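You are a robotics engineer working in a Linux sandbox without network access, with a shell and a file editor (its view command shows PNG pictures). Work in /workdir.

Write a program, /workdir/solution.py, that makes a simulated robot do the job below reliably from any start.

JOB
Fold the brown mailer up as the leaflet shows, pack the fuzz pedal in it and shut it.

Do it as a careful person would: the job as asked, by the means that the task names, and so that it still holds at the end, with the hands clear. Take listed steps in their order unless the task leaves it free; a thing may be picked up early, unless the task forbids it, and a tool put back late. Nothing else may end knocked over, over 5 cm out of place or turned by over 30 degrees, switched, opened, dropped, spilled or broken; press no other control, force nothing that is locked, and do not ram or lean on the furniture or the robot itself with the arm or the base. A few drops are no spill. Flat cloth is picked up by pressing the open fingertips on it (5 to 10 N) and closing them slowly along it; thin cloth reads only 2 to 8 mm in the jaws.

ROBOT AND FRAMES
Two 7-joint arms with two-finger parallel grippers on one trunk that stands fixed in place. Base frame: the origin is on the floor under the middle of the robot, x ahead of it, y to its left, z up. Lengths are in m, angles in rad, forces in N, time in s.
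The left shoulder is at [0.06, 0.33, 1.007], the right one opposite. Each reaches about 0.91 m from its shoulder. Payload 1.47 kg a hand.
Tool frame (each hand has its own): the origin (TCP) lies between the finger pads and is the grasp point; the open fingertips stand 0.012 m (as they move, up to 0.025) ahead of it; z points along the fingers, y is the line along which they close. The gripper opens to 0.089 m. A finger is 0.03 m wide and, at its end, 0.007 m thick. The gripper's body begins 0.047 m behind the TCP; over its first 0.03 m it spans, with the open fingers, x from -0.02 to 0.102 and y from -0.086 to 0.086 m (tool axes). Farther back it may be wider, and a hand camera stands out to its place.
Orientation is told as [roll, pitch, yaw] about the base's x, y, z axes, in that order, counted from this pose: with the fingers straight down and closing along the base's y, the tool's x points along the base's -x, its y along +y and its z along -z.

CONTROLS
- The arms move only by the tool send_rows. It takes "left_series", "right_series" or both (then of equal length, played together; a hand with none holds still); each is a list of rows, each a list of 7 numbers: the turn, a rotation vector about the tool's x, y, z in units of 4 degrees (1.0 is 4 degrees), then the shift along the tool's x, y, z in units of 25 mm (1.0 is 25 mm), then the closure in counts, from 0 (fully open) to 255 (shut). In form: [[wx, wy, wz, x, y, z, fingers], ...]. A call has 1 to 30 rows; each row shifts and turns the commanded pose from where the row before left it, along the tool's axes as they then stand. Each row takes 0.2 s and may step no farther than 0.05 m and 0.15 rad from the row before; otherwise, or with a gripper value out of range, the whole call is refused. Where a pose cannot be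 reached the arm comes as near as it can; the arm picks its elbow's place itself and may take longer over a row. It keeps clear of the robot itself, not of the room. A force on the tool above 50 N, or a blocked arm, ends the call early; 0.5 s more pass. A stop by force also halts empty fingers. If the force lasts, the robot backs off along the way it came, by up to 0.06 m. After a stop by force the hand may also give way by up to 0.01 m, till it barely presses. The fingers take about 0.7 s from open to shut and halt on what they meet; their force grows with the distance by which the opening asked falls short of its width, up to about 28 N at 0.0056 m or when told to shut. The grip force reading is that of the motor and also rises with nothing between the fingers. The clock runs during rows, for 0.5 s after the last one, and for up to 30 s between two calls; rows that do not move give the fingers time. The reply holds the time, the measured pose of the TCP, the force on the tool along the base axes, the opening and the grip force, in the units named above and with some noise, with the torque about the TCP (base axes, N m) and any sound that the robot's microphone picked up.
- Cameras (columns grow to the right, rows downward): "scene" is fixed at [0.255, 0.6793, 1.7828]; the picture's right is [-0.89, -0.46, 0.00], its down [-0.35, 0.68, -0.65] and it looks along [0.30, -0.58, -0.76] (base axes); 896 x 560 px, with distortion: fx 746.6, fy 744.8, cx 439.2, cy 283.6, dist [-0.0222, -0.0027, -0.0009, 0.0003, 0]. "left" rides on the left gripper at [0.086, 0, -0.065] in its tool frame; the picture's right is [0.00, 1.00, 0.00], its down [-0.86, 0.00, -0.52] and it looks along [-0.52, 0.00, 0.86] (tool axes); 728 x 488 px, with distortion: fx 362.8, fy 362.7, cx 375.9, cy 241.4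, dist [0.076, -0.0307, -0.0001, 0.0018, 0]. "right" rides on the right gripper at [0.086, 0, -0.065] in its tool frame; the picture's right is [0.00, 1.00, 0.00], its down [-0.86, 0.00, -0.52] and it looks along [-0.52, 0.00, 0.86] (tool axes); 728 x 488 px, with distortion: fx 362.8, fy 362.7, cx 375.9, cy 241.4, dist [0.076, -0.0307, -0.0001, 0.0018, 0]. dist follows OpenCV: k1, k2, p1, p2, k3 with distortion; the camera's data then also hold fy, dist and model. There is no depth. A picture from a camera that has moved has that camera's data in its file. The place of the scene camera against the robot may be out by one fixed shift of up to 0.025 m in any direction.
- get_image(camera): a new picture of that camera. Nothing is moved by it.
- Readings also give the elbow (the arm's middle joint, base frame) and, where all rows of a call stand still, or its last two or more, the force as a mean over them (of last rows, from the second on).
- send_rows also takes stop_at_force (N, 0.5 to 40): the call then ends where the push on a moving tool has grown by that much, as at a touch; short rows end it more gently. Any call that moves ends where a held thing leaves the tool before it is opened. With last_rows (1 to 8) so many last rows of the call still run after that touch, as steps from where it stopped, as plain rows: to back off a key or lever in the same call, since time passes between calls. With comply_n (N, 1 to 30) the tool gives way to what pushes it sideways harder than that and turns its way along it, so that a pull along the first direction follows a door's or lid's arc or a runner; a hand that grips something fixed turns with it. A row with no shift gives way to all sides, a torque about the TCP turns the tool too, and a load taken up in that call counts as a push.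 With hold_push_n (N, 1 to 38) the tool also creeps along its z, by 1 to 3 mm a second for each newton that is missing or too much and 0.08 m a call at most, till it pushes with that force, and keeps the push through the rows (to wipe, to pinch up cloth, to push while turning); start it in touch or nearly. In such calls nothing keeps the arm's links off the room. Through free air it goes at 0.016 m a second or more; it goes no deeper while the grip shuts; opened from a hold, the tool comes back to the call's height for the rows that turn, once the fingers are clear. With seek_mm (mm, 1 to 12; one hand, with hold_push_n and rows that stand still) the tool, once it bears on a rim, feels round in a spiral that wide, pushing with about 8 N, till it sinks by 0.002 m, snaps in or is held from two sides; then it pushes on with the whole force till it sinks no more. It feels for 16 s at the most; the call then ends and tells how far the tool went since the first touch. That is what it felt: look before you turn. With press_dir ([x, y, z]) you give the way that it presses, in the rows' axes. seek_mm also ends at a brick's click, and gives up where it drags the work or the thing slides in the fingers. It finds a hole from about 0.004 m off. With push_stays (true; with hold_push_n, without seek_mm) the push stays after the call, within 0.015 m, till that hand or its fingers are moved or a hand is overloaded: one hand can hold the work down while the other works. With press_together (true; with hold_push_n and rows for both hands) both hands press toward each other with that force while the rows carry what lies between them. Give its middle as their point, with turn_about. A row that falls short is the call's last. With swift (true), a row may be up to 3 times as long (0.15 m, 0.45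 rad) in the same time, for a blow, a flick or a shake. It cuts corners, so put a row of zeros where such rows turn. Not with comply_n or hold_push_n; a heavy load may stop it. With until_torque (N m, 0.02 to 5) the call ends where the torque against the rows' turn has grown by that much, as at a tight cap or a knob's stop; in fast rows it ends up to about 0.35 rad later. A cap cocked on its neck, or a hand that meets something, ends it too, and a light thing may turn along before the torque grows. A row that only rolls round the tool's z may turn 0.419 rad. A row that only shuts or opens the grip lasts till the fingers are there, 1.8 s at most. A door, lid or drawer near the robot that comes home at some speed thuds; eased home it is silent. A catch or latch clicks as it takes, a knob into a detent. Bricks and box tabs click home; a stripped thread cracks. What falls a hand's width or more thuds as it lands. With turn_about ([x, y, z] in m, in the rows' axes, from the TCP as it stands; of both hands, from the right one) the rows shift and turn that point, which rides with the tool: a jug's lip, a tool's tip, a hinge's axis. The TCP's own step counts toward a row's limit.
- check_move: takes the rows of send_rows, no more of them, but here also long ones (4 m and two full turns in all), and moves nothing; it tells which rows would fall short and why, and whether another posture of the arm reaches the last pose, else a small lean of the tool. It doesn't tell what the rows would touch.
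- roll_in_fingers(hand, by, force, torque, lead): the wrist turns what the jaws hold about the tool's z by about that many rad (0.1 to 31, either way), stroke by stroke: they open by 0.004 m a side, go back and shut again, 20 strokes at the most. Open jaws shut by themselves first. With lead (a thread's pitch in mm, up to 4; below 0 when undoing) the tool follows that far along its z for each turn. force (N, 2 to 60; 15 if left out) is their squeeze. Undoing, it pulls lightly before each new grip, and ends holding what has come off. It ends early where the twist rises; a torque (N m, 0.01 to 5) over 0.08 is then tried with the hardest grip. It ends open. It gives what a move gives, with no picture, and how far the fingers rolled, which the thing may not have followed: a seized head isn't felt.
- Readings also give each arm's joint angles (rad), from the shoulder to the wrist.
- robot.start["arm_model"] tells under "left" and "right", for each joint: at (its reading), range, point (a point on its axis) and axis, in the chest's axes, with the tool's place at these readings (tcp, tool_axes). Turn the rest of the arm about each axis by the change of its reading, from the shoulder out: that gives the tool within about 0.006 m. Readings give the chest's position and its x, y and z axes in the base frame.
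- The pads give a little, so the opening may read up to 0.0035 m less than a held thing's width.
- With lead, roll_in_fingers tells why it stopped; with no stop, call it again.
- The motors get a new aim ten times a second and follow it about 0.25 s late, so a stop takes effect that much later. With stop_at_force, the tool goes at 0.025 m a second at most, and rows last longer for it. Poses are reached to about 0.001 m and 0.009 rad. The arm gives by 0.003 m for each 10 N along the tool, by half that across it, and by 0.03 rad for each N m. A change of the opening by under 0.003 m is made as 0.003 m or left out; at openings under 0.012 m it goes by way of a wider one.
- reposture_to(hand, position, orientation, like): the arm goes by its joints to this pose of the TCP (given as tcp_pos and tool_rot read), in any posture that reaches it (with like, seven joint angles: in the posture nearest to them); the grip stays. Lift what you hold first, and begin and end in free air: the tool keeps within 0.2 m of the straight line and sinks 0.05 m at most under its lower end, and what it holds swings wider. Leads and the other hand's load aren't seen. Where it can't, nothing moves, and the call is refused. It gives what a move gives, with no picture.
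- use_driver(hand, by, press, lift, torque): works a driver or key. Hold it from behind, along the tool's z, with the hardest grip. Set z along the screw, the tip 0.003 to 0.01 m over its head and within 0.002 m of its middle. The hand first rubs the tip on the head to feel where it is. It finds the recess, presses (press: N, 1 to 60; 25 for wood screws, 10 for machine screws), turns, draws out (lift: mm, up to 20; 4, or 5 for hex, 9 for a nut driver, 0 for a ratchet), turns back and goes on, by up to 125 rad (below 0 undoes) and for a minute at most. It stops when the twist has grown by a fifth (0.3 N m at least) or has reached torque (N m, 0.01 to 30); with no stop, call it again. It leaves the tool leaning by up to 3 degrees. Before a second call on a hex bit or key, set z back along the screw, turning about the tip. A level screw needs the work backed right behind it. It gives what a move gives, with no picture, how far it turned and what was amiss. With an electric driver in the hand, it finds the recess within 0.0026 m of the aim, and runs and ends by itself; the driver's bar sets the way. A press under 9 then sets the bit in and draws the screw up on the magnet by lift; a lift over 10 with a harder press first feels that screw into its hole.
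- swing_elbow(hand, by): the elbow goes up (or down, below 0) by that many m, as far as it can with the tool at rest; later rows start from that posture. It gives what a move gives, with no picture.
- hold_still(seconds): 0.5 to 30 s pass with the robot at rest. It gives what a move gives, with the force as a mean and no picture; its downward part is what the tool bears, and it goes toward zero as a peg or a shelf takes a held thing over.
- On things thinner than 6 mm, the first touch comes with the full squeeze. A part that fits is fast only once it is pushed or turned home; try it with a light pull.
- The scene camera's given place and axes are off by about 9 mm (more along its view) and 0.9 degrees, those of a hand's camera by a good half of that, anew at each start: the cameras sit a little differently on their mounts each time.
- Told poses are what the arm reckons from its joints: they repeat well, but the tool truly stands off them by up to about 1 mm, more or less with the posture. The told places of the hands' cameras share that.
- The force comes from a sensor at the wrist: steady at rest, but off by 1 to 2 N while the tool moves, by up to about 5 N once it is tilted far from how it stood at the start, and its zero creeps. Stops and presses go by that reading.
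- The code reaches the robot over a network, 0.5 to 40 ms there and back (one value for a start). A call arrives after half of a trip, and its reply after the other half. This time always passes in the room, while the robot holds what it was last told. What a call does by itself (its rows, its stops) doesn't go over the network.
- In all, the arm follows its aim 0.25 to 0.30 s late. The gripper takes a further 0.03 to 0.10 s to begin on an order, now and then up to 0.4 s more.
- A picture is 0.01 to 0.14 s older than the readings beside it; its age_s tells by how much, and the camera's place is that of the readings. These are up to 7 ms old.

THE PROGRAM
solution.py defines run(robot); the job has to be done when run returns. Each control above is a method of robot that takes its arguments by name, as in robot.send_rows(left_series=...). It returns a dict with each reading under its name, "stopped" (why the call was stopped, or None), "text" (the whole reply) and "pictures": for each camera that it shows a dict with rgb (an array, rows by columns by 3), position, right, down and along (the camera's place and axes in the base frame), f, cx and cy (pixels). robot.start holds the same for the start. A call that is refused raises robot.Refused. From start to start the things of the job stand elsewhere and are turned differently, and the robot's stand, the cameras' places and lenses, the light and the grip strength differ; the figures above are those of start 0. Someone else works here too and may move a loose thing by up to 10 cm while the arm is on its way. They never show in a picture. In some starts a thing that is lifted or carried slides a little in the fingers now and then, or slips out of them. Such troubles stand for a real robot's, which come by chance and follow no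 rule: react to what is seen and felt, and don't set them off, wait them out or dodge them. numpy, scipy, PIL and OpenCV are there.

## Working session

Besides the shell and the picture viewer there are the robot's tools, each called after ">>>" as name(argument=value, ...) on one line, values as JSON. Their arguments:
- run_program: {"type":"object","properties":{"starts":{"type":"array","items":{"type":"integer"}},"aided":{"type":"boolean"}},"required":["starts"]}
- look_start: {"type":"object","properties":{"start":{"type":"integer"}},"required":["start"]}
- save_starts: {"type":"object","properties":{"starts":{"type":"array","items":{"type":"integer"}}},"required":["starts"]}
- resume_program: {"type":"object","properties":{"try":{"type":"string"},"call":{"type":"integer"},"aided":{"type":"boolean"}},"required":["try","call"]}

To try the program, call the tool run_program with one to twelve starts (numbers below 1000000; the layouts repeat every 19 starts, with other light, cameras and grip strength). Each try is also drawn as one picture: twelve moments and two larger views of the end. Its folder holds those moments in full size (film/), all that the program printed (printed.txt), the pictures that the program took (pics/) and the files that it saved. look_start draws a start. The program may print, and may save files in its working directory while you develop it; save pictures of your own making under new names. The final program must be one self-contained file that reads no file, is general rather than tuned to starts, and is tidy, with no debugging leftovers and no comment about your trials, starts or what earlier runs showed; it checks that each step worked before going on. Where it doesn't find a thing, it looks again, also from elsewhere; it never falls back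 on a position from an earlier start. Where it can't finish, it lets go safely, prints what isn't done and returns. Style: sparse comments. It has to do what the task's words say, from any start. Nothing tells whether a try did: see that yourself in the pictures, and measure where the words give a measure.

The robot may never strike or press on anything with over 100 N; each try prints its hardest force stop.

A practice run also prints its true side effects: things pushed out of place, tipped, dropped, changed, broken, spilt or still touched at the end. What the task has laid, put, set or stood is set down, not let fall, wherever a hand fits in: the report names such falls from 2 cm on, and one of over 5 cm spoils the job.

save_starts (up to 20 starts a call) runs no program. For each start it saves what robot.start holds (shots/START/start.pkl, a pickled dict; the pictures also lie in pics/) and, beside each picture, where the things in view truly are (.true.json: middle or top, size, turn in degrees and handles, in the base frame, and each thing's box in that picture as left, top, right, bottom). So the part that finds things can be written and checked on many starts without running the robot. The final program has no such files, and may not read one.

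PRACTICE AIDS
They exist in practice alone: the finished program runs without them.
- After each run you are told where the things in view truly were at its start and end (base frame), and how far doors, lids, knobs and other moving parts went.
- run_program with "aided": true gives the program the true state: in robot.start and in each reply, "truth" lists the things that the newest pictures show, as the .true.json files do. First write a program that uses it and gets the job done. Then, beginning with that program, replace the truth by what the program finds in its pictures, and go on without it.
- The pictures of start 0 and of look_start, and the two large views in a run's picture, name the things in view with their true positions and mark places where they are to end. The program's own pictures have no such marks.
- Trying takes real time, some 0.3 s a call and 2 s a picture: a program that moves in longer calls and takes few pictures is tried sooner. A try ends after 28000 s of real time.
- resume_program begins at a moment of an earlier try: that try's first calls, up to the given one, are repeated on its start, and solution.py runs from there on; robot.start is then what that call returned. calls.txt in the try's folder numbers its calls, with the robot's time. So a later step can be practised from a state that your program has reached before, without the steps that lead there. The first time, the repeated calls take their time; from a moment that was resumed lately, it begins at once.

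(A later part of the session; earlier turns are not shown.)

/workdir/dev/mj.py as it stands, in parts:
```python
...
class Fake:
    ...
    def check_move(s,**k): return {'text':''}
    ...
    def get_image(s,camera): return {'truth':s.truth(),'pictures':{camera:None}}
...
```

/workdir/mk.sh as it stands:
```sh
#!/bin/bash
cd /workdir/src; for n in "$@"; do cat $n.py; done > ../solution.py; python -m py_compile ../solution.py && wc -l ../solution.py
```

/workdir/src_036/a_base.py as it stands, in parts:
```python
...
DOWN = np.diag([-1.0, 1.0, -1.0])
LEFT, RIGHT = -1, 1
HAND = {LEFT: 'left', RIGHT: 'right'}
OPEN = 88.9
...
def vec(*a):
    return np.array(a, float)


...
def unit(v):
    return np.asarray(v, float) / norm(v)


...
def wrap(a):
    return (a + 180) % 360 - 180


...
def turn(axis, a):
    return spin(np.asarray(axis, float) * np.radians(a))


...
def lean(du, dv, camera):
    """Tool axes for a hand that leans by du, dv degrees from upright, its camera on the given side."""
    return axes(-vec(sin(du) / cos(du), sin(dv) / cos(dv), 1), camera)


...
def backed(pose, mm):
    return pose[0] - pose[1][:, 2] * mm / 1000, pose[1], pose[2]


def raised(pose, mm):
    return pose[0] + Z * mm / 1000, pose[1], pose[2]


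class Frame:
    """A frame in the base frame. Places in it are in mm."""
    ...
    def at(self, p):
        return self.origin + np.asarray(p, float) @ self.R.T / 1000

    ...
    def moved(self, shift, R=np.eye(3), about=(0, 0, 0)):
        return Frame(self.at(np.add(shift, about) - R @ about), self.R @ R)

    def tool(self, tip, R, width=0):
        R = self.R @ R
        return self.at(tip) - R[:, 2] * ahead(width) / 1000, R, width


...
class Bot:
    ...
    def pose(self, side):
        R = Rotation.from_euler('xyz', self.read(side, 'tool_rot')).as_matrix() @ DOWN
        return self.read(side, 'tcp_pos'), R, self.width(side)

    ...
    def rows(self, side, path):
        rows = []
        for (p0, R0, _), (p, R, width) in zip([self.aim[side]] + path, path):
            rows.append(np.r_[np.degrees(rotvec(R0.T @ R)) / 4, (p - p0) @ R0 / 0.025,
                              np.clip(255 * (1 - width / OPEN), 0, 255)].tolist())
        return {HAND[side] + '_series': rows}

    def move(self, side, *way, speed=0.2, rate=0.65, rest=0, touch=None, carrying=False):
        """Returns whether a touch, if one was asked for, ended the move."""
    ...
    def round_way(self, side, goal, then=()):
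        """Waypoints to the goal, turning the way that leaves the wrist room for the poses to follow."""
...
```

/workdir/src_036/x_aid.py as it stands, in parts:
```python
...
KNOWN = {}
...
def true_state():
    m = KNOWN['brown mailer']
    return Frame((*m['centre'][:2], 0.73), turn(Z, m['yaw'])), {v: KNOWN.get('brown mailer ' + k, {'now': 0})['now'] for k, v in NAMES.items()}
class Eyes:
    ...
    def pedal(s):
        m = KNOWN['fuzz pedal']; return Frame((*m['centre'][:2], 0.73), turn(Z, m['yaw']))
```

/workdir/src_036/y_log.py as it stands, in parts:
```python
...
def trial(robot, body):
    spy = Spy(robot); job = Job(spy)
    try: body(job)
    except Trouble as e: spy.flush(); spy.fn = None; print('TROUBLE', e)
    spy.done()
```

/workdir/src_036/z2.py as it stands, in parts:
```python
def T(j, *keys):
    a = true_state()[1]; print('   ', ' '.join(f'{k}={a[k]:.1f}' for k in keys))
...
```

View /workdir/dbg/top.png

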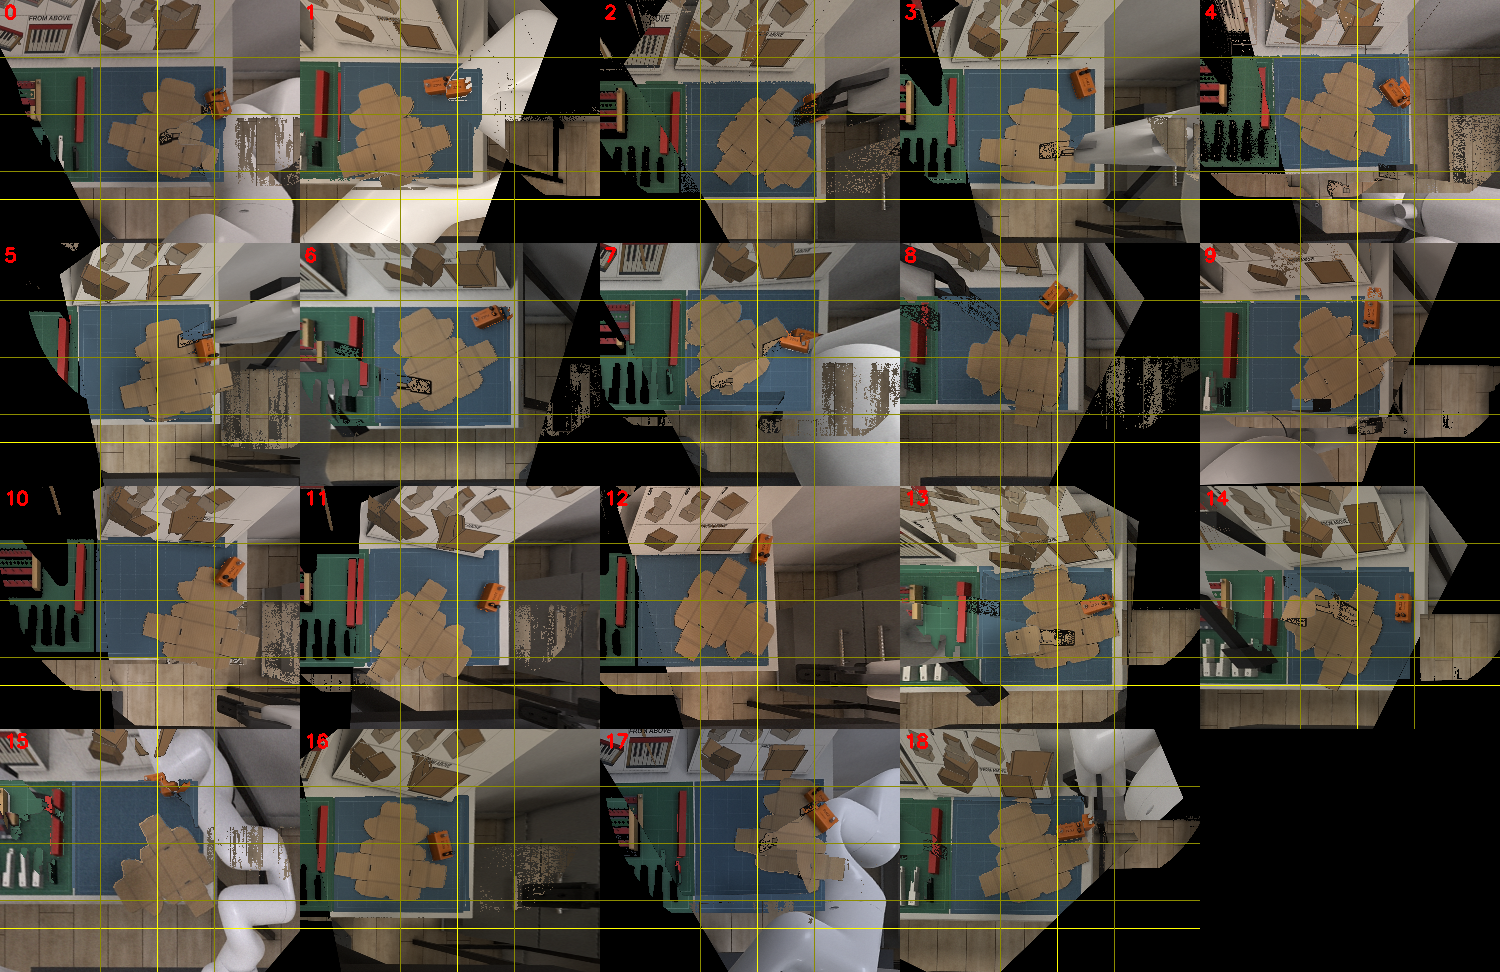

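View /workdir/dbg/all_scene.png

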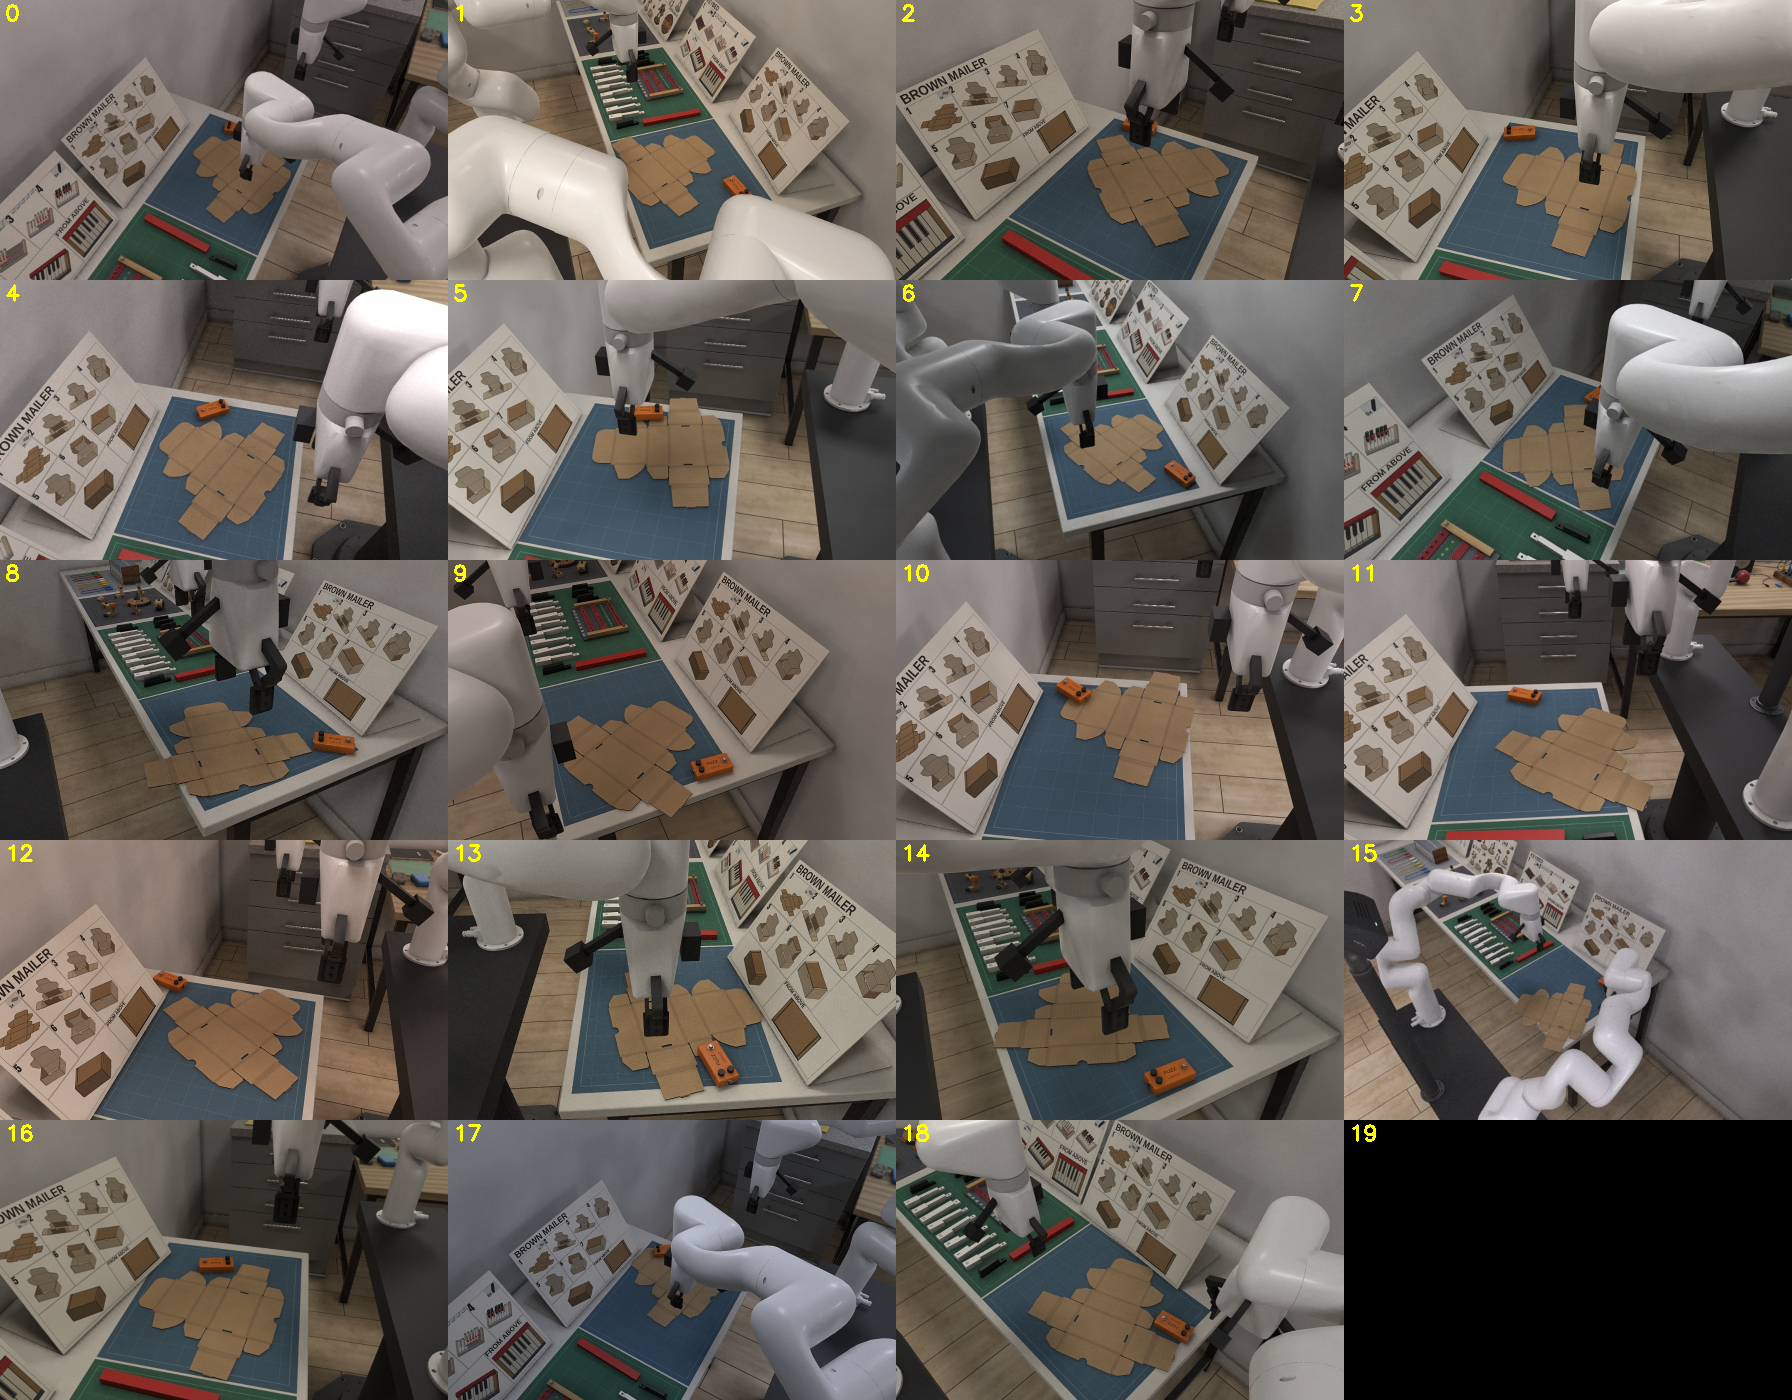

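```bash
cd /workdir; cat > src/z4.py <<'E'
def body(j):
    b = j.bot; shots = []
    def snap(side, tag):
        r = b.robot.get_image(camera=HAND[side]); shots.append((tag, side, b.pose(side), r['pictures'][HAND[side]]))
    for side, y in ((LEFT, 0.24), (RIGHT, -0.08)):
        b.move(side, (vec(0.38, y, 1.15), DOWN, OPEN), rest=2)
    for side in HAND: snap(side, 'survey')
    j.box, j.fold = true_state(); c = j.box.at((0, 30, 0)); T = Frame((min(c[0], 0.52), c[1], 0.73), turn(Z, -90))
    b.move(RIGHT, (vec(0.42, -0.33, 1.0), DOWN, OPEN))
    for side in HAND:
        for d in (-Y, -side * X, Y, side * X):
            b.move(side, *b.round_way(side, T.tool(50 * d + 255 * Z, lean(0, 0, d), OPEN)), rest=2); snap(side, 'cal')
        if side == LEFT: b.move(LEFT, (vec(0.42, 0.38, 1.0), *b.aim[LEFT][1:]))
    def tell(side, way):
        t = b.robot.r.check_move(**b.rows(side, way))['text']; return 'ok' if 'short' not in t else t[:150]
    if abs(j.box.yaw - 141) < 2:
        print(b.robot.r.check_move(**b.rows(RIGHT, [raised(b.aim[RIGHT], 10)])).keys(), b.robot.r.check_move(**b.rows(RIGHT, [raised(b.aim[RIGHT], 10)]))['text'])
        for x in (0.34, 0.365):
            for y in (0.0, 0.07):
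                box = Frame((x, y, 0.73), turn(Z, -90))
                for l in (30, 22, 15):
                    R = lean(0, -l, X)
                    print(x, y, l, tell(RIGHT, [box.tool((200, 10, 195), lean(0, 0, X)), box.tool((20, -70, 130), lean(0, -10, X)), box.tool((0, -135, 30), R), box.tool((0, -130, -22), R)]))
    p = j.eyes.pedal()
    if abs(wrap(p.yaw + 60)) > 90: p = p.moved((0, 0, 0), turn(Z, 180))
    k = unit(np.cross(Z, vec(0.06, -0.33, 0.73) - p.origin))
    for l in (0, 8, 16, 24, 32):
        R = p.R.T @ turn(k, l) @ p.R @ lean(0, 0, X); g = p.tool((0, 0, 14), R, 76)
        way = b.round_way(RIGHT, backed(g, 110)); t = tell(RIGHT, way + [g]); print('pedal lean', l, t)
        if t == 'ok': b.move(RIGHT, *way, rest=2); snap(RIGHT, 'pedal'); break
    pickle.dump(dict(shots=shots, truth=dict(KNOWN)), open('survey.pkl', 'wb'))
def run(robot): trial(robot, body)
E
./mk.sh a_base d_job x_aid y_log z4
```

```text
708 ../solution.py
```

>>> run_program(starts=[2,5,8,12,15,17], aided=true)

```text
start 2: the program ran to its end; ended at 43 s after 48 calls; force stops 0; side effects: none; picture: runs/037_start2/film.png
truly, at the start (base frame, m): brown mailer middle [0.529, 0.031, 0.732], turned 141.0 degrees; fuzz pedal middle [0.624, -0.17, 0.745], turned 11.0 degrees; brown mailer inside top [0.527, 0.027, 0.733], turned 141.0 degrees; brown mailer right inner wall middle [0.401, 0.134, 0.732], turned to 0.0 degrees (shut 90.0, open 0.0); brown mailer right wall top middle [0.425, 0.115, 0.732], turned to -0.0 degrees (shut 90.0, open 0.0); brown mailer right front ear middle [0.502, 0.142, 0.732], turned to -0.0 degrees (shut 90.0, open 0.0); brown mailer right outer wall middle [0.449, 0.095, 0.732], turned to -0.0 degrees (shut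 90.0, open 0.0); black piano key middle [0.397, 0.336, 0.744], turned -88.0 degrees; brown mailer tuck flap middle [0.399, -0.131, 0.732], turned to 0.0 degrees (shut 90.0, open 0.0); brown mailer left lid wing middle [0.506, -0.132, 0.732], turned to -0.0 degrees (shut 90.0, open 0.0); brown mailer right back ear middle [0.415, 0.033, 0.732], turned to -0.0 degrees (shut 90.0, open 0.0); brown mailer lid middle [0.441, -0.08, 0.732], turned to -0.0 degrees (shut 90.0, open 0.0); key rail middle [0.565, 0.32, 0.739], turned -2.0 degrees; brown mailer front wall middle [0.574, 0.086, 0.732], turned to -0.0 degrees (shut 90.0, open 0.0); g piano key middle [0.409, 0.388, 0.738], turned -93.0 degrees; brown mailer right lid wing middle [0.375, -0.027, 0.732], turned to -0.0 degrees (shut 90.0, open 0.0)
truly, at the end (base frame, m): brown mailer middle [0.529, 0.031, 0.732], turned 141.0 degrees; fuzz pedal middle [0.624, -0.17, 0.745], turned 11.0 degrees; brown mailer inside top [0.527, 0.027, 0.733], turned 141.0 degrees; brown mailer left inner wall middle [0.657, -0.073, 0.732], turned to 0.0 degrees (shut 90.0, open 0.0); brown mailer left back ear middle [0.557, -0.081, 0.732], turned to 0.0 degrees (shut 90.0, open 0.0); brown mailer left wall top middle [0.634, -0.054, 0.732], turned to -0.0 degrees (shut 90.0, open 0.0); brown mailer left lid wing middle [0.506, -0.132, 0.732], turned to -0.0 degrees (shut 90.0, open 0.0); brown mailer left outer wall middle [0.61, -0.034, 0.732], turned to -0.0 degrees (shut 90.0, open 0.0); brown mailer left front ear middle [0.644, 0.028, 0.732], turned to -0.0 degrees (shut 90.0, open 0.0); brown mailer back wall middle [0.484, -0.025, 0.732], turned to -0.1 degrees (shut 90.0, open 0.0); brown mailer lid middle [0.441,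 -0.08, 0.732], turned to -0.0 degrees (shut 90.0, open 0.0); brown mailer tuck flap middle [0.399, -0.131, 0.732], turned to 0.0 degrees (shut 90.0, open 0.0); brown mailer front wall middle [0.574, 0.086, 0.732], turned to -0.0 degrees (shut 90.0, open 0.0); key rail middle [0.565, 0.32, 0.739], turned -2.0 degrees; brown mailer right lid wing middle [0.375, -0.027, 0.732], turned to -0.0 degrees (shut 90.0, open 0.0); brown mailer right back ear middle [0.415, 0.033, 0.732], turned to -0.0 degrees (shut 90.0, open 0.0)
truly, parts that move: brown mailer right inner wall turns from 90 (shut) to 0 (open) degrees: 0 at the start, 0 to 0 on the way, 0 at the end; brown mailer right wall top turns from 90 (shut) to 0 (open) degrees: -0 at the start, -0 to -0 on the way, -0 at the end; brown mailer right front ear turns from 90 (shut) to 0 (open) degrees: -0 at the start, -0 to -0 on the way, -0 at the end; brown mailer right outer wall turns from 90 (shut) to 0 (open) degrees: -0 at the start, -0 to -0 on the way, -0 at the end; brown mailer tuck flap turns from 90 (shut) to 0 (open) degrees: 0 at the start, 0 to 0 on the way, 0 at the end; brown mailer left lid wing turns from 90 (shut) to 0 (open) degrees: -0 at the start, -0 to -0 on the way, -0 at the end; brown mailer right back ear turns from 90 (shut) to 0 (open) degrees: -0 at the start, -0 to -0 on the way, -0 at the end; brown mailer lid turns from 90 (shut) to 0 (open) degrees: -0 at the start, -0 to -0 on the way, -0 at the end
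dict_keys(['stopped', 'text', 'every row is in reach', 'truth', 'pictures']) every row is in reach
0.34 0.0 30 right hand would fall short: row 4 (row 4: the arm would meet the robot's body; short by 0.052 m and 0.0 rad; no clear posture reaches the last pose f
0.34 0.0 22 right hand would fall short: row 4 (row 4: the arm would meet the robot's body; short by 0.045 m and 0.0 rad; no clear posture reaches the last pose f
0.34 0.0 15 right hand would fall short: row 4 (row 4: the arm would meet the robot's body; short by 0.038 m and 0.0 rad; no clear posture reaches the last pose f
0.34 0.07 30 right hand would fall short: row 3, 4 (row 3: the arm would meet the robot's body; short by 0.043 m and 0.122 rad; no clear posture reaches the last p
0.34 0.07 22 right hand would fall short: row 4 (row 4: the arm would meet the robot's body; short by 0.044 m and 0.0 rad; no clear posture reaches the last pose f
0.34 0.07 15 right hand would fall short: row 4 (row 4: the arm would meet the robot's body; short by 0.038 m and 0.0 rad; no clear posture reaches the last pose f
0.365 0.0 30 right hand would fall short: row 4 (row 4: the arm would meet the robot's body; short by 0.034 m and 0.0 rad; no clear posture reaches the last pose f
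0.365 0.0 22 right hand would fall short: row 4 (row 4: the arm would meet the robot's body; short by 0.017 m and 0.0 rad; no clear posture reaches the last pose f
0.365 0.0 15 ok
0.365 0.07 30 right hand would fall short: row 4 (row 4: the arm would meet the robot's body; short by 0.033 m and 0.0 rad; no clear posture reaches the last pose f
0.365 0.07 22 right hand would fall short: row 4 (row 4: the arm would meet the robot's body; short by 0.017 m and 0.0 rad; no clear posture reaches the last pose f
0.365 0.07 15 ok
pedal lean 0 ok
1-24 -: [1]@529,31,732/141,P624,-170,745/11/0 | F l1 r0 q7 l-2.7..2.0 r-2.7..1.5

start 5: the program ran to its end; ended at 45 s after 34 calls; force stops 0; side effects: none; picture: runs/037_start5/film.png
truly, at the start (base frame, m): brown mailer middle [0.481, -0.064, 0.732], turned -78.0 degrees; fuzz pedal middle [0.608, -0.153, 0.748], turned 12.0 degrees; brown mailer inside top [0.485, -0.063, 0.733], turned -78.0 degrees; brown mailer left back ear middle [0.531, 0.04, 0.732], turned to 0.0 degrees (shut 90.0, open 0.0); brown mailer left lid wing middle [0.602, 0.047, 0.732], turned to 0.0 degrees (shut 90.0, open 0.0); brown mailer left wall top middle [0.453, 0.067, 0.732], turned to 0.0 degrees (shut 90.0, open 0.0); brown mailer left inner wall middle [0.447, 0.097, 0.732], turned to 0.0 degrees (shut 90.0, open 0.0); brown mailer left outer wall middle [0.46, 0.037, 0.732], turned to 0.0 degrees (shut 90.0, open 0.0); brown mailer back wall middle [0.551, -0.049, 0.732], turned to -0.0 degrees (shut 90.0, open 0.0); brown mailer lid middle [0.62, -0.035, 0.732], turned to 0.0 degrees (shut 90.0, open 0.0); brown mailer tuck flap middle [0.684, -0.021, 0.732], turned to -0.0 degrees (shut 90.0, open 0.0);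 brown mailer left front ear middle [0.394, 0.011, 0.732], turned to -0.0 degrees (shut 90.0, open 0.0); key rail middle [0.615, 0.32, 0.739], turned -2.0 degrees; brown mailer front wall middle [0.412, -0.079, 0.732], turned to -0.0 degrees (shut 90.0, open 0.0); brown mailer right lid wing middle [0.637, -0.117, 0.732], turned to -0.0 degrees (shut 90.0, open 0.0); brown mailer right back ear middle [0.569, -0.139, 0.732], turned to -0.1 degrees (shut 90.0, open 0.0)
truly, at the end (base frame, m): brown mailer middle [0.481, -0.064, 0.732], turned -78.0 degrees; fuzz pedal middle [0.608, -0.153, 0.748], turned 12.0 degrees; brown mailer inside top [0.485, -0.063, 0.733], turned -78.0 degrees; brown mailer right back ear middle [0.569, -0.139, 0.732], turned to -0.1 degrees (shut 90.0, open 0.0); brown mailer right lid wing middle [0.637, -0.117, 0.732], turned to -0.0 degrees (shut 90.0, open 0.0); brown mailer right outer wall middle [0.503, -0.165, 0.732], turned to -0.0 degrees (shut 90.0, open 0.0); brown mailer right wall top middle [0.509, -0.196, 0.732], turned to -0.0 degrees (shut 90.0, open 0.0); brown mailer right inner wall middle [0.515, -0.225, 0.732], turned to -0.0 degrees (shut 90.0, open 0.0); brown mailer back wall middle [0.551, -0.049, 0.732], turned to -0.0 degrees (shut 90.0, open 0.0); brown mailer lid middle [0.62, -0.035, 0.732], turned to 0.0 degrees (shut 90.0, open 0.0); brown mailer tuck flap middle [0.684, -0.021, 0.732], turned to -0.0 degrees (shut 90.0, open 0.0); brown mailer right front ear middle [0.432, -0.168, 0.732], turned to -0.0 degrees (shut 90.0, open 0.0); brown mailer left lid wing middle [0.602, 0.047, 0.732], turned to 0.0 degrees (shut 90.0, open 0.0); brown mailer left back ear middle [0.531, 0.04, 0.732], turned to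 0.0 degrees (shut 90.0, open 0.0); brown mailer front wall middle [0.412, -0.079, 0.732], turned to -0.0 degrees (shut 90.0, open 0.0); brown mailer left outer wall middle [0.46, 0.037, 0.732], turned to 0.0 degrees (shut 90.0, open 0.0)
truly, parts that move: brown mailer left back ear turns from 90 (shut) to 0 (open) degrees: 0 at the start, 0 to 0 on the way, 0 at the end; brown mailer left lid wing turns from 90 (shut) to 0 (open) degrees: 0 at the start, 0 to 0 on the way, 0 at the end; brown mailer left wall top turns from 90 (shut) to 0 (open) degrees: 0 at the start, 0 to 0 on the way, 0 at the end; brown mailer left inner wall turns from 90 (shut) to 0 (open) degrees: 0 at the start, 0 to 0 on the way, 0 at the end; brown mailer left outer wall turns from 90 (shut) to 0 (open) degrees: 0 at the start, 0 to 0 on the way, 0 at the end; brown mailer back wall turns from 90 (shut) to 0 (open) degrees: -0 at the start, -0 to -0 on the way, -0 at the end; brown mailer lid turns from 90 (shut) to 0 (open) degrees: 0 at the start, 0 to 0 on the way, 0 at the end; brown mailer tuck flap turns from 90 (shut) to 0 (open) degrees: -0 at the start, -0 to -0 on the way, -0 at the end
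pedal lean 0 ok
1-24 -: [1]@481,-64,732/-78,P608,-153,748/12/8 | F l0 r1 q7 l-3.0..2.2 r-2.6..1.4

start 8: the program ran to its end; ended at 40 s after 40 calls; force stops 0; side effects: none; picture: runs/037_start8/film.png
truly, at the start (base frame, m): brown mailer middle [0.532, 0.079, 0.732], turned -10.0 degrees; fuzz pedal middle [0.771, 0.002, 0.745], turned -41.0 degrees; brown mailer inside top [0.532, 0.083, 0.733], turned -10.0 degrees; brown mailer tuck flap middle [0.567, 0.284, 0.732], turned to 0.0 degrees (shut 90.0, open 0.0); brown mailer lid middle [0.556, 0.219, 0.732], turned to -0.0 degrees (shut 90.0, open 0.0); brown mailer left lid wing middle [0.473, 0.232, 0.732], turned to -0.0 degrees (shut 90.0, open 0.0); brown mailer right lid wing middle [0.639, 0.204, 0.732], turned to -0.0 degrees (shut 90.0, open 0.0); black piano key middle [0.497, 0.486, 0.744], turned -88.0 degrees; brown mailer back wall middle [0.544, 0.15, 0.732], turned to -0.1 degrees (shut 90.0, open 0.0); brown mailer left back ear middle [0.454, 0.163, 0.732], turned to 0.0 degrees (shut 90.0, open 0.0); key rail middle [0.665, 0.47, 0.739], turned -2.0 degrees; brown mailer left front ear middle [0.43, 0.026, 0.732], turned to -0.0 degrees (shut 90.0, open 0.0); brown mailer front wall middle [0.52, 0.009, 0.732], turned to -0.0 degrees (shut 90.0, open 0.0); brown mailer right back ear middle [0.633, 0.132, 0.732], turned to -0.0 degrees (shut 90.0, open 0.0); g piano key middle [0.509, 0.538, 0.738], turned -93.0 degrees; brown mailer right front ear middle [0.61, -0.005, 0.732], turned to -0.0 degrees (shut 90.0, open 0.0)
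truly, at the end (base frame, m): brown mailer middle [0.532, 0.079, 0.732], turned -10.0 degrees; fuzz pedal middle [0.771, 0.002, 0.745], turned -41.0 degrees; brown mailer inside top [0.532, 0.083, 0.733], turned -10.0 degrees; brown mailer right inner wall middle [0.694, 0.051, 0.732], turned to 0.0 degrees (shut 90.0, open 0.0); brown mailer right wall top middle [0.664, 0.056, 0.732], turned to -0.0 degrees (shut 90.0, open 0.0); brown mailer right outer wall middle [0.634, 0.062, 0.732], turned to -0.0 degrees (shut 90.0, open 0.0); brown mailer right front ear middle [0.61, -0.005, 0.732], turned to -0.0 degrees (shut 90.0, open 0.0); brown mailer right back ear middle [0.633, 0.132, 0.732], turned to -0.0 degrees (shut 90.0, open 0.0); brown mailer front wall middle [0.52, 0.009, 0.732], turned to -0.0 degrees (shut 90.0, open 0.0); brown mailer right lid wing middle [0.639, 0.204, 0.732], turned to -0.0 degrees (shut 90.0, open 0.0); brown mailer back wall middle [0.544, 0.15, 0.732], turned to -0.1 degrees (shut 90.0, open 0.0); mailer leaflet middle [0.966, 0.199, 0.863], turned -94.0 degrees; brown mailer left lid wing middle [0.473, 0.232, 0.732], turned to -0.0 degrees (shut 90.0, open 0.0); brown mailer tuck flap middle [0.567, 0.284, 0.732], turned to 0.0 degrees (shut 90.0, open 0.0); brown mailer lid middle [0.556, 0.219, 0.732], turned to -0.0 degrees (shut 90.0, open 0.0); brown mailer left front ear middle [0.43, 0.026, 0.732], turned to -0.0 degrees (shut 90.0, open 0.0)
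truly, parts that move: brown mailer tuck flap turns from 90 (shut) to 0 (open) degrees: 0 at the start, 0 to 0 on the way, 0 at the end; brown mailer lid turns from 90 (shut) to 0 (open) degrees: -0 at the start, -0 to -0 on the way, -0 at the end; brown mailer left lid wing turns from 90 (shut) to 0 (open) degrees: -0 at the start, -0 to -0 on the way, -0 at the end; brown mailer right lid wing turns from 90 (shut) to 0 (open) degrees: -0 at the start, -0 to -0 on the way, -0 at the end; brown mailer back wall turns from 90 (shut) to 0 (open) degrees: -0.1 at the start, -0.1 to -0.1 on the way, -0.1 at the end; brown mailer left back ear turns from 90 (shut) to 0 (open) degrees: 0 at the start, 0 to 0 on the way, 0 at the end; brown mailer left front ear turns from 90 (shut) to 0 (open) degrees: -0 at the start, -0 to -0 on the way, -0 at the end; brown mailer front wall turns from 90 (shut) to 0 (open) degrees: -0 at the start, -0 to -0 on the way, -0 at the end
pedal lean 0 right hand would fall short: row 2, 3, 4 (row 2: the arm is stretched; short by 0.023 m and 0.07 rad; no clear posture reaches the last pose from here
pedal lean 8 right hand would fall short: row 3, 4 (row 3: the arm is stretched; short by 0.034 m and 0.105 rad; no clear posture reaches the last pose from here; 
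pedal lean 16 ok
1-24 -: [1]@532,79,732/-10,P771,2,745/-41/0 {right hand would fall short: row 2, 3 (row 2: the arm is stretched; short by 0.023 m and 0.07 rad; no clear posture reaches the last pose from here)} {right hand would fall short: row 4, 5, 6, 7, 8, 9, 10, 11, 12, 13, 14 (row 4: joint 7 at its end (1 is at the shoulder); short by 0.01 m and 0.175 rad; no clear posture reaches the last pose from here)} {right hand would fall short: row 3 (row 3: the arm is stretched; short by 0.034 m and 0.105 rad; no clear posture reaches the last pose from here; it does with the tool turned by [0.401, -0.349, 0.035] rad about the base axes)} {right hand would fall short: row 4, 5, 6, 7, 8, 9, 10, 11, 12, 13, 14 (row 4: joint 7 at its end (1 is at the shoulder); short by 0.009 m and 0.175 rad; no clear posture reaches the last pose from here; it does with the tool turned by [0.401, -0.349,} | F l0 r1 q7 l-2.4..2.0 r-3.0..2.0

start 12: the program ran to its end; ended at 29 s after 24 calls; force stops 0; side effects: none; picture: runs/037_start12/film.png
truly, at the start (base frame, m): brown mailer middle [0.567, 0.166, 0.732], turned 149.0 degrees; fuzz pedal middle [0.773, -0.009, 0.745], turned -16.0 degrees; brown mailer inside top [0.565, 0.163, 0.733], turned 149.0 degrees; brown mailer tuck flap middle [0.46, -0.012, 0.732], turned to 0.0 degrees (shut 90.0, open 0.0); brown mailer left lid wing middle [0.566, 0.002, 0.732], turned to -0.0 degrees (shut 90.0, open 0.0); brown mailer lid middle [0.494, 0.045, 0.732], turned to -0.0 degrees (shut 90.0, open 0.0); brown mailer right inner wall middle [0.426, 0.251, 0.732], turned to 0.0 degrees (shut 90.0, open 0.0); brown mailer right lid wing middle [0.422, 0.088, 0.732], turned to -0.0 degrees (shut 90.0, open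 0.0); brown mailer left back ear middle [0.609, 0.059, 0.732], turned to 0.0 degrees (shut 90.0, open 0.0); brown mailer right wall top middle [0.452, 0.235, 0.732], turned to -0.0 degrees (shut 90.0, open 0.0); brown mailer back wall middle [0.53, 0.105, 0.732], turned to -0.1 degrees (shut 90.0, open 0.0); brown mailer right outer wall middle [0.478, 0.219, 0.732], turned to -0.0 degrees (shut 90.0, open 0.0); brown mailer right back ear middle [0.453, 0.153, 0.732], turned to -0.0 degrees (shut 90.0, open 0.0); brown mailer right front ear middle [0.525, 0.273, 0.732], turned to -0.0 degrees (shut 90.0, open 0.0); black piano key middle [0.447, 0.486, 0.744], turned -88.0 degrees; brown mailer left outer wall middle [0.656, 0.113, 0.732], turned to -0.0 degrees (shut 90.0, open 0.0)
truly, at the end (base frame, m): brown mailer middle [0.567, 0.166, 0.732], turned 149.0 degrees; fuzz pedal middle [0.773, -0.009, 0.745], turned -16.0 degrees; brown mailer inside top [0.565, 0.163, 0.733], turned 149.0 degrees; brown mailer right outer wall middle [0.478, 0.219, 0.732], turned to -0.0 degrees (shut 90.0, open 0.0); brown mailer right back ear middle [0.453, 0.153, 0.732], turned to -0.0 degrees (shut 90.0, open 0.0); brown mailer back wall middle [0.53, 0.105, 0.732], turned to -0.1 degrees (shut 90.0, open 0.0); brown mailer right wall top middle [0.452, 0.235, 0.732], turned to -0.0 degrees (shut 90.0, open 0.0); brown mailer right front ear middle [0.525, 0.273, 0.732], turned to -0.0 degrees (shut 90.0, open 0.0); brown mailer front wall middle [0.603, 0.227, 0.732], turned to -0.0 degrees (shut 90.0, open 0.0); brown mailer right inner wall middle [0.426, 0.251, 0.732], turned to 0.0 degrees (shut 90.0, open 0.0); brown mailer right lid wing middle [0.422, 0.088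, 0.732], turned to -0.0 degrees (shut 90.0, open 0.0); brown mailer lid middle [0.494, 0.045, 0.732], turned to -0.0 degrees (shut 90.0, open 0.0); brown mailer left back ear middle [0.609, 0.059, 0.732], turned to 0.0 degrees (shut 90.0, open 0.0); brown mailer left outer wall middle [0.656, 0.113, 0.732], turned to -0.0 degrees (shut 90.0, open 0.0); brown mailer left front ear middle [0.681, 0.179, 0.732], turned to -0.0 degrees (shut 90.0, open 0.0); brown mailer left lid wing middle [0.566, 0.002, 0.732], turned to -0.0 degrees (shut 90.0, open 0.0)
truly, parts that move: brown mailer tuck flap turns from 90 (shut) to 0 (open) degrees: 0 at the start, 0 to 0 on the way, 0 at the end; brown mailer left lid wing turns from 90 (shut) to 0 (open) degrees: -0 at the start, -0 to -0 on the way, -0 at the end; brown mailer lid turns from 90 (shut) to 0 (open) degrees: -0 at the start, -0 to -0 on the way, -0 at the end; brown mailer right inner wall turns from 90 (shut) to 0 (open) degrees: 0 at the start, 0 to 0 on the way, 0 at the end; brown mailer right lid wing turns from 90 (shut) to 0 (open) degrees: -0 at the start, -0 to -0 on the way, -0 at the end; brown mailer left back ear turns from 90 (shut) to 0 (open) degrees: 0 at the start, 0 to 0 on the way, 0 at the end; brown mailer right wall top turns from 90 (shut) to 0 (open) degrees: -0 at the start, -0 to -0 on the way, -0 at the end; brown mailer back wall turns from 90 (shut) to 0 (open) degrees: -0.1 at the start, -0.1 to -0.1 on the way, -0.1 at the end
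1-17 -: [1]@567,166,732/149,P773,-9,745/-16/0 {right hand would fall short: row 5 (row 5: the arm is stretched; short by 0.015 m and 0.297 rad; no clear posture reaches the last pose from here; it does with the tool turned by [0.192, -0.192, 0.0] rad about the base axes)} {right hand would fall short: row 4, 5, 6, 7, 8, 9, 10, 11, 12 (row 4: joint 7 at its end (1 is at the shoulder); short by 0.006 m and 0.332 rad; no clear posture reaches the last pose from here; it does with the tool turned by [0.192, -0.192, 0.0] ra} [17]<right hand out of reach, approached as far as the arm can: row 13 (row 13: the arm is stretched; short by 0.005 m and 0.087 rad)> | F l1 r0 q7 l-2.6..1.4 r-3.0..-1.0
TROUBLE the right hand was stopped: out of reach

start 15: the program ran to its end; ended at 42 s after 42 calls; force stops 0; side effects: none; picture: runs/037_start15/film.png
truly, at the start (base frame, m): brown mailer middle [0.522, -0.043, 0.732], turned 32.0 degrees; fuzz pedal middle [0.79, -0.04, 0.745], turned 100.0 degrees; brown mailer inside top [0.52, -0.04, 0.733], turned 32.0 degrees; brown mailer right lid wing middle [0.519, 0.121, 0.732], turned to -0.0 degrees (shut 90.0, open 0.0); brown mailer right back ear middle [0.563, 0.064, 0.732], turned to -0.0 degrees (shut 90.0, open 0.0); brown mailer left front ear middle [0.481, -0.151, 0.732], turned to -0.0 degrees (shut 90.0, open 0.0); brown mailer tuck flap middle [0.413, 0.133, 0.732], turned to 0.0 degrees (shut 90.0, open 0.0); brown mailer lid middle [0.448, 0.077, 0.732], turned to -0.0 degrees (shut 90.0, open 0.0); brown mailer front wall middle [0.559, -0.104, 0.732], turned to -0.0 degrees (shut 90.0, open 0.0); brown mailer back wall middle [0.484, 0.018, 0.732], turned to -0.1 degrees (shut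 90.0, open 0.0); black piano key middle [0.497, 0.386, 0.744], turned -88.0 degrees; brown mailer right wall top middle [0.636, 0.027, 0.732], turned to -0.0 degrees (shut 90.0, open 0.0); brown mailer right inner wall middle [0.662, 0.043, 0.732], turned to 0.0 degrees (shut 90.0, open 0.0); brown mailer right outer wall middle [0.61, 0.011, 0.732], turned to -0.0 degrees (shut 90.0, open 0.0); key rail middle [0.665, 0.37, 0.739], turned -2.0 degrees; brown mailer left outer wall middle [0.434, -0.098, 0.732], turned to -0.1 degrees (shut 90.0, open 0.0)
truly, at the end (base frame, m): brown mailer middle [0.522, -0.043, 0.732], turned 32.0 degrees; fuzz pedal middle [0.79, -0.04, 0.745], turned 100.0 degrees; brown mailer inside top [0.52, -0.04, 0.733], turned 32.0 degrees; brown mailer right front ear middle [0.636, -0.055, 0.732], turned to -0.0 degrees (shut 90.0, open 0.0); brown mailer right inner wall middle [0.662, 0.043, 0.732], turned to 0.0 degrees (shut 90.0, open 0.0); brown mailer right wall top middle [0.636, 0.027, 0.732], turned to -0.0 degrees (shut 90.0, open 0.0); brown mailer right outer wall middle [0.61, 0.011, 0.732], turned to -0.0 degrees (shut 90.0, open 0.0); brown mailer front wall middle [0.559, -0.104, 0.732], turned to -0.0 degrees (shut 90.0, open 0.0); mailer leaflet middle [0.958, 0.077, 0.863], turned -85.0 degrees; brown mailer right back ear middle [0.563, 0.064, 0.732], turned to -0.0 degrees (shut 90.0, open 0.0); black piano key middle [0.497, 0.386, 0.744], turned -88.0 degrees; g piano key middle [0.509, 0.438, 0.738], turned -93.0 degrees; e piano key middle [0.509, 0.49, 0.738], turned -87.0 degrees; brown mailer back wall middle [0.484, 0.018, 0.732], turned to -0.1 degrees (shut 90.0, open 0.0); brown mailer left front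 ear middle [0.481, -0.151, 0.732], turned to -0.0 degrees (shut 90.0, open 0.0); brown mailer right lid wing middle [0.519, 0.121, 0.732], turned to -0.0 degrees (shut 90.0, open 0.0)
truly, parts that move: brown mailer right lid wing turns from 90 (shut) to 0 (open) degrees: -0 at the start, -0 to -0 on the way, -0 at the end; brown mailer right back ear turns from 90 (shut) to 0 (open) degrees: -0 at the start, -0 to -0 on the way, -0 at the end; brown mailer left front ear turns from 90 (shut) to 0 (open) degrees: -0 at the start, -0 to -0 on the way, -0 at the end; brown mailer tuck flap turns from 90 (shut) to 0 (open) degrees: 0 at the start, 0 to 0 on the way, 0 at the end; brown mailer lid turns from 90 (shut) to 0 (open) degrees: -0 at the start, -0 to -0 on the way, -0 at the end; brown mailer front wall turns from 90 (shut) to 0 (open) degrees: -0 at the start, -0 to -0 on the way, -0 at the end; brown mailer back wall turns from 90 (shut) to 0 (open) degrees: -0.1 at the start, -0.1 to -0.1 on the way, -0.1 at the end; brown mailer right wall top turns from 90 (shut) to 0 (open) degrees: -0 at the start, -0 to -0 on the way, -0 at the end
pedal lean 0 right hand would fall short: row 2, 3 (row 2: joint 1 at its end (1 is at the shoulder); short by 0.122 m and 0.07 rad; no clear posture reaches the l
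pedal lean 8 right hand would fall short: row 2, 3 (row 2: joint 1 at its end (1 is at the shoulder); short by 0.061 m and 0.035 rad; no clear posture reaches the 
pedal lean 16 right hand would fall short: row 3 (row 3: joint 1 at its end (1 is at the shoulder); short by 0.041 m and 0.0 rad; another posture of the arm reaches
pedal lean 24 ok
1-24 -: [1]@522,-43,732/32,P790,-40,745/100/0 {right hand would fall short: row 2 (row 2: joint 1 at its end (1 is at the shoulder); short by 0.122 m and 0.07 rad; no clear posture reaches the last pose from here; it does with the tool turned by [0.087, -0.524, 0.0] rad about the base axes)} {right hand would fall short: row 3, 4, 5, 6, 7, 8, 9, 10, 11, 12, 13, 14, 15, 16 (row 3: joint 1, 7 at its end (1 is at the shoulder); short by 0.016 m and 0.314 rad; no clear posture reaches the last pose from here; it does with the tool turned by [} {right hand would fall short: row 2 (row 2: joint 1 at its end (1 is at the shoulder); short by 0.061 m and 0.035 rad; no clear posture reaches the last pose from here; it does with the tool turned by [0.087, -0.524, -0.017] rad about the base axes)} {right hand would fall short: row 3, 4, 5, 6, 7, 8, 9, 10, 11, 12, 13, 14, 15, 16 (row 3: joint 1, 7 at its end (1 is at the shoulder); short by 0.015 m and 0.314 rad; no clear posture reaches the last pose from here; it does with the tool turned by [} | F l1 r1 q7 l-2.7..1.5 r-2.4..2.3

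start 17: the program ran to its end; ended at 41 s after 34 calls; force stops 0; side effects: none; picture: runs/037_start17/film.png
truly, at the start (base frame, m): brown mailer middle [0.537, -0.11, 0.732], turned -98.0 degrees; fuzz pedal middle [0.686, -0.204, 0.748], turned -141.0 degrees; brown mailer inside top [0.541, -0.111, 0.733], turned -98.0 degrees; brown mailer left inner wall middle [0.559, 0.053, 0.732], turned to -0.0 degrees (shut 90.0, open 0.0); brown mailer left front ear middle [0.48, -0.01, 0.732], turned to -0.0 degrees (shut 90.0, open 0.0); brown mailer right inner wall middle [0.515, -0.273, 0.732], turned to -0.0 degrees (shut 90.0, open 0.0); brown mailer left wall top middle [0.555, 0.023, 0.732], turned to -0.0 degrees (shut 90.0, open 0.0); brown mailer right wall top middle [0.519, -0.243, 0.732], turned to -0.0 degrees (shut 90.0, open 0.0); brown mailer right front ear middle [0.455, -0.191, 0.732], turned to -0.0 degrees (shut 90.0, open 0.0); black piano key middle [0.447, 0.286, 0.744], turned -88.0 degrees; brown mailer left outer wall middle [0.551, -0.008, 0.732], turned to -0.0 degrees (shut 90.0, open 0.0); brown mailer right outer wall middle [0.523, -0.213, 0.732], turned to 0.0 degrees (shut 90.0, open 0.0); brown mailer front wall middle [0.466, -0.101, 0.732], turned to -0.0 degrees (shut 90.0, open 0.0); brown mailer right back ear middle [0.594, -0.21, 0.732], turned to 0.0 degrees (shut 90.0, open 0.0); g piano key middle [0.459, 0.338, 0.738], turned -93.0 degrees; key rail middle [0.615, 0.27, 0.739], turned -2.0 degrees
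truly, at the end (base frame, m): brown mailer middle [0.537, -0.11, 0.732], turned -98.0 degrees; fuzz pedal middle [0.686, -0.204, 0.748], turned -141.0 degrees; brown mailer inside top [0.541, -0.111, 0.733], turned -98.0 degrees; brown mailer right lid wing middle [0.665, -0.213, 0.731], turned to -0.0 degrees (shut 90.0, open 0.0); brown mailer lid middle [0.677, -0.129, 0.731], turned to -0.0 degrees (shut 90.0, open 0.0); brown mailer tuck flap middle [0.742, -0.138, 0.731], turned to 0.0 degrees (shut 90.0, open 0.0); brown mailer right back ear middle [0.594, -0.21, 0.732], turned to 0.0 degrees (shut 90.0, open 0.0); brown mailer back wall middle [0.608, -0.12, 0.732], turned to -0.0 degrees (shut 90.0, open 0.0); brown mailer left lid wing middle [0.688, -0.046, 0.732], turned to 0.0 degrees (shut 90.0, open 0.0); brown mailer right outer wall middle [0.523, -0.213, 0.732], turned to 0.0 degrees (shut 90.0, open 0.0); brown mailer right wall top middle [0.519, -0.243, 0.732], turned to -0.0 degrees (shut 90.0, open 0.0); brown mailer right inner wall middle [0.515, -0.273, 0.732], turned to -0.0 degrees (shut 90.0, open 0.0); brown mailer left back ear middle [0.618, -0.029, 0.732], turned to 0.0 degrees (shut 90.0, open 0.0); g piano key middle [0.459, 0.338, 0.738], turned -93.0 degrees; brown mailer right front ear middle [0.455, -0.191, 0.732], turned to -0.0 degrees (shut 90.0, open 0.0); black piano key middle [0.447, 0.286, 0.744], turned -88.0 degrees
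truly, parts that move: brown mailer left inner wall turns from 90 (shut) to 0 (open) degrees: -0 at the start, -0 to -0 on the way, -0 at the end; brown mailer left front ear turns from 90 (shut) to 0 (open) degrees: -0 at the start, -0 to -0 on the way, -0 at the end; brown mailer right inner wall turns from 90 (shut) to 0 (open) degrees: -0 at the start, -0 to -0 on the way, -0 at the end; brown mailer left wall top turns from 90 (shut) to 0 (open) degrees: -0 at the start, -0 to -0 on the way, -0 at the end; brown mailer right wall top turns from 90 (shut) to 0 (open) degrees: -0 at the start, -0 to -0 on the way, -0 at the end; brown mailer right front ear turns from 90 (shut) to 0 (open) degrees: -0 at the start, -0 to -0 on the way, -0 at the end; brown mailer left outer wall turns from 90 (shut) to 0 (open) degrees: -0 at the start, -0 to -0 on the way, -0 at the end; brown mailer right outer wall turns from 90 (shut) to 0 (open) degrees: 0 at the start, 0 to 0 on the way, 0 at the end
pedal lean 0 ok
1-24 -: [1]@537,-110,732/-98,P686,-204,748/-141/0 | F l0 r0 q7 l-2.8..2.1 r-2.7..2.2
```

```bash
cd /workdir
python - <<'E'
import pickle,cv2,numpy as np,glob
rows=[]
for k in (2,8,15,17):
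    d=pickle.load(open(f'runs/037_start{k}/survey.pkl','rb')); s=d['shots']
    rows.append(np.hstack([cv2.resize(s[i][3]['rgb'][...,::-1],None,fx=0.55,fy=0.55,interpolation=cv2.INTER_AREA) for i in (0,1,9,10)]))
cv2.imwrite('dbg/a.png',np.vstack(rows))
E
```

```text
(no output)
```

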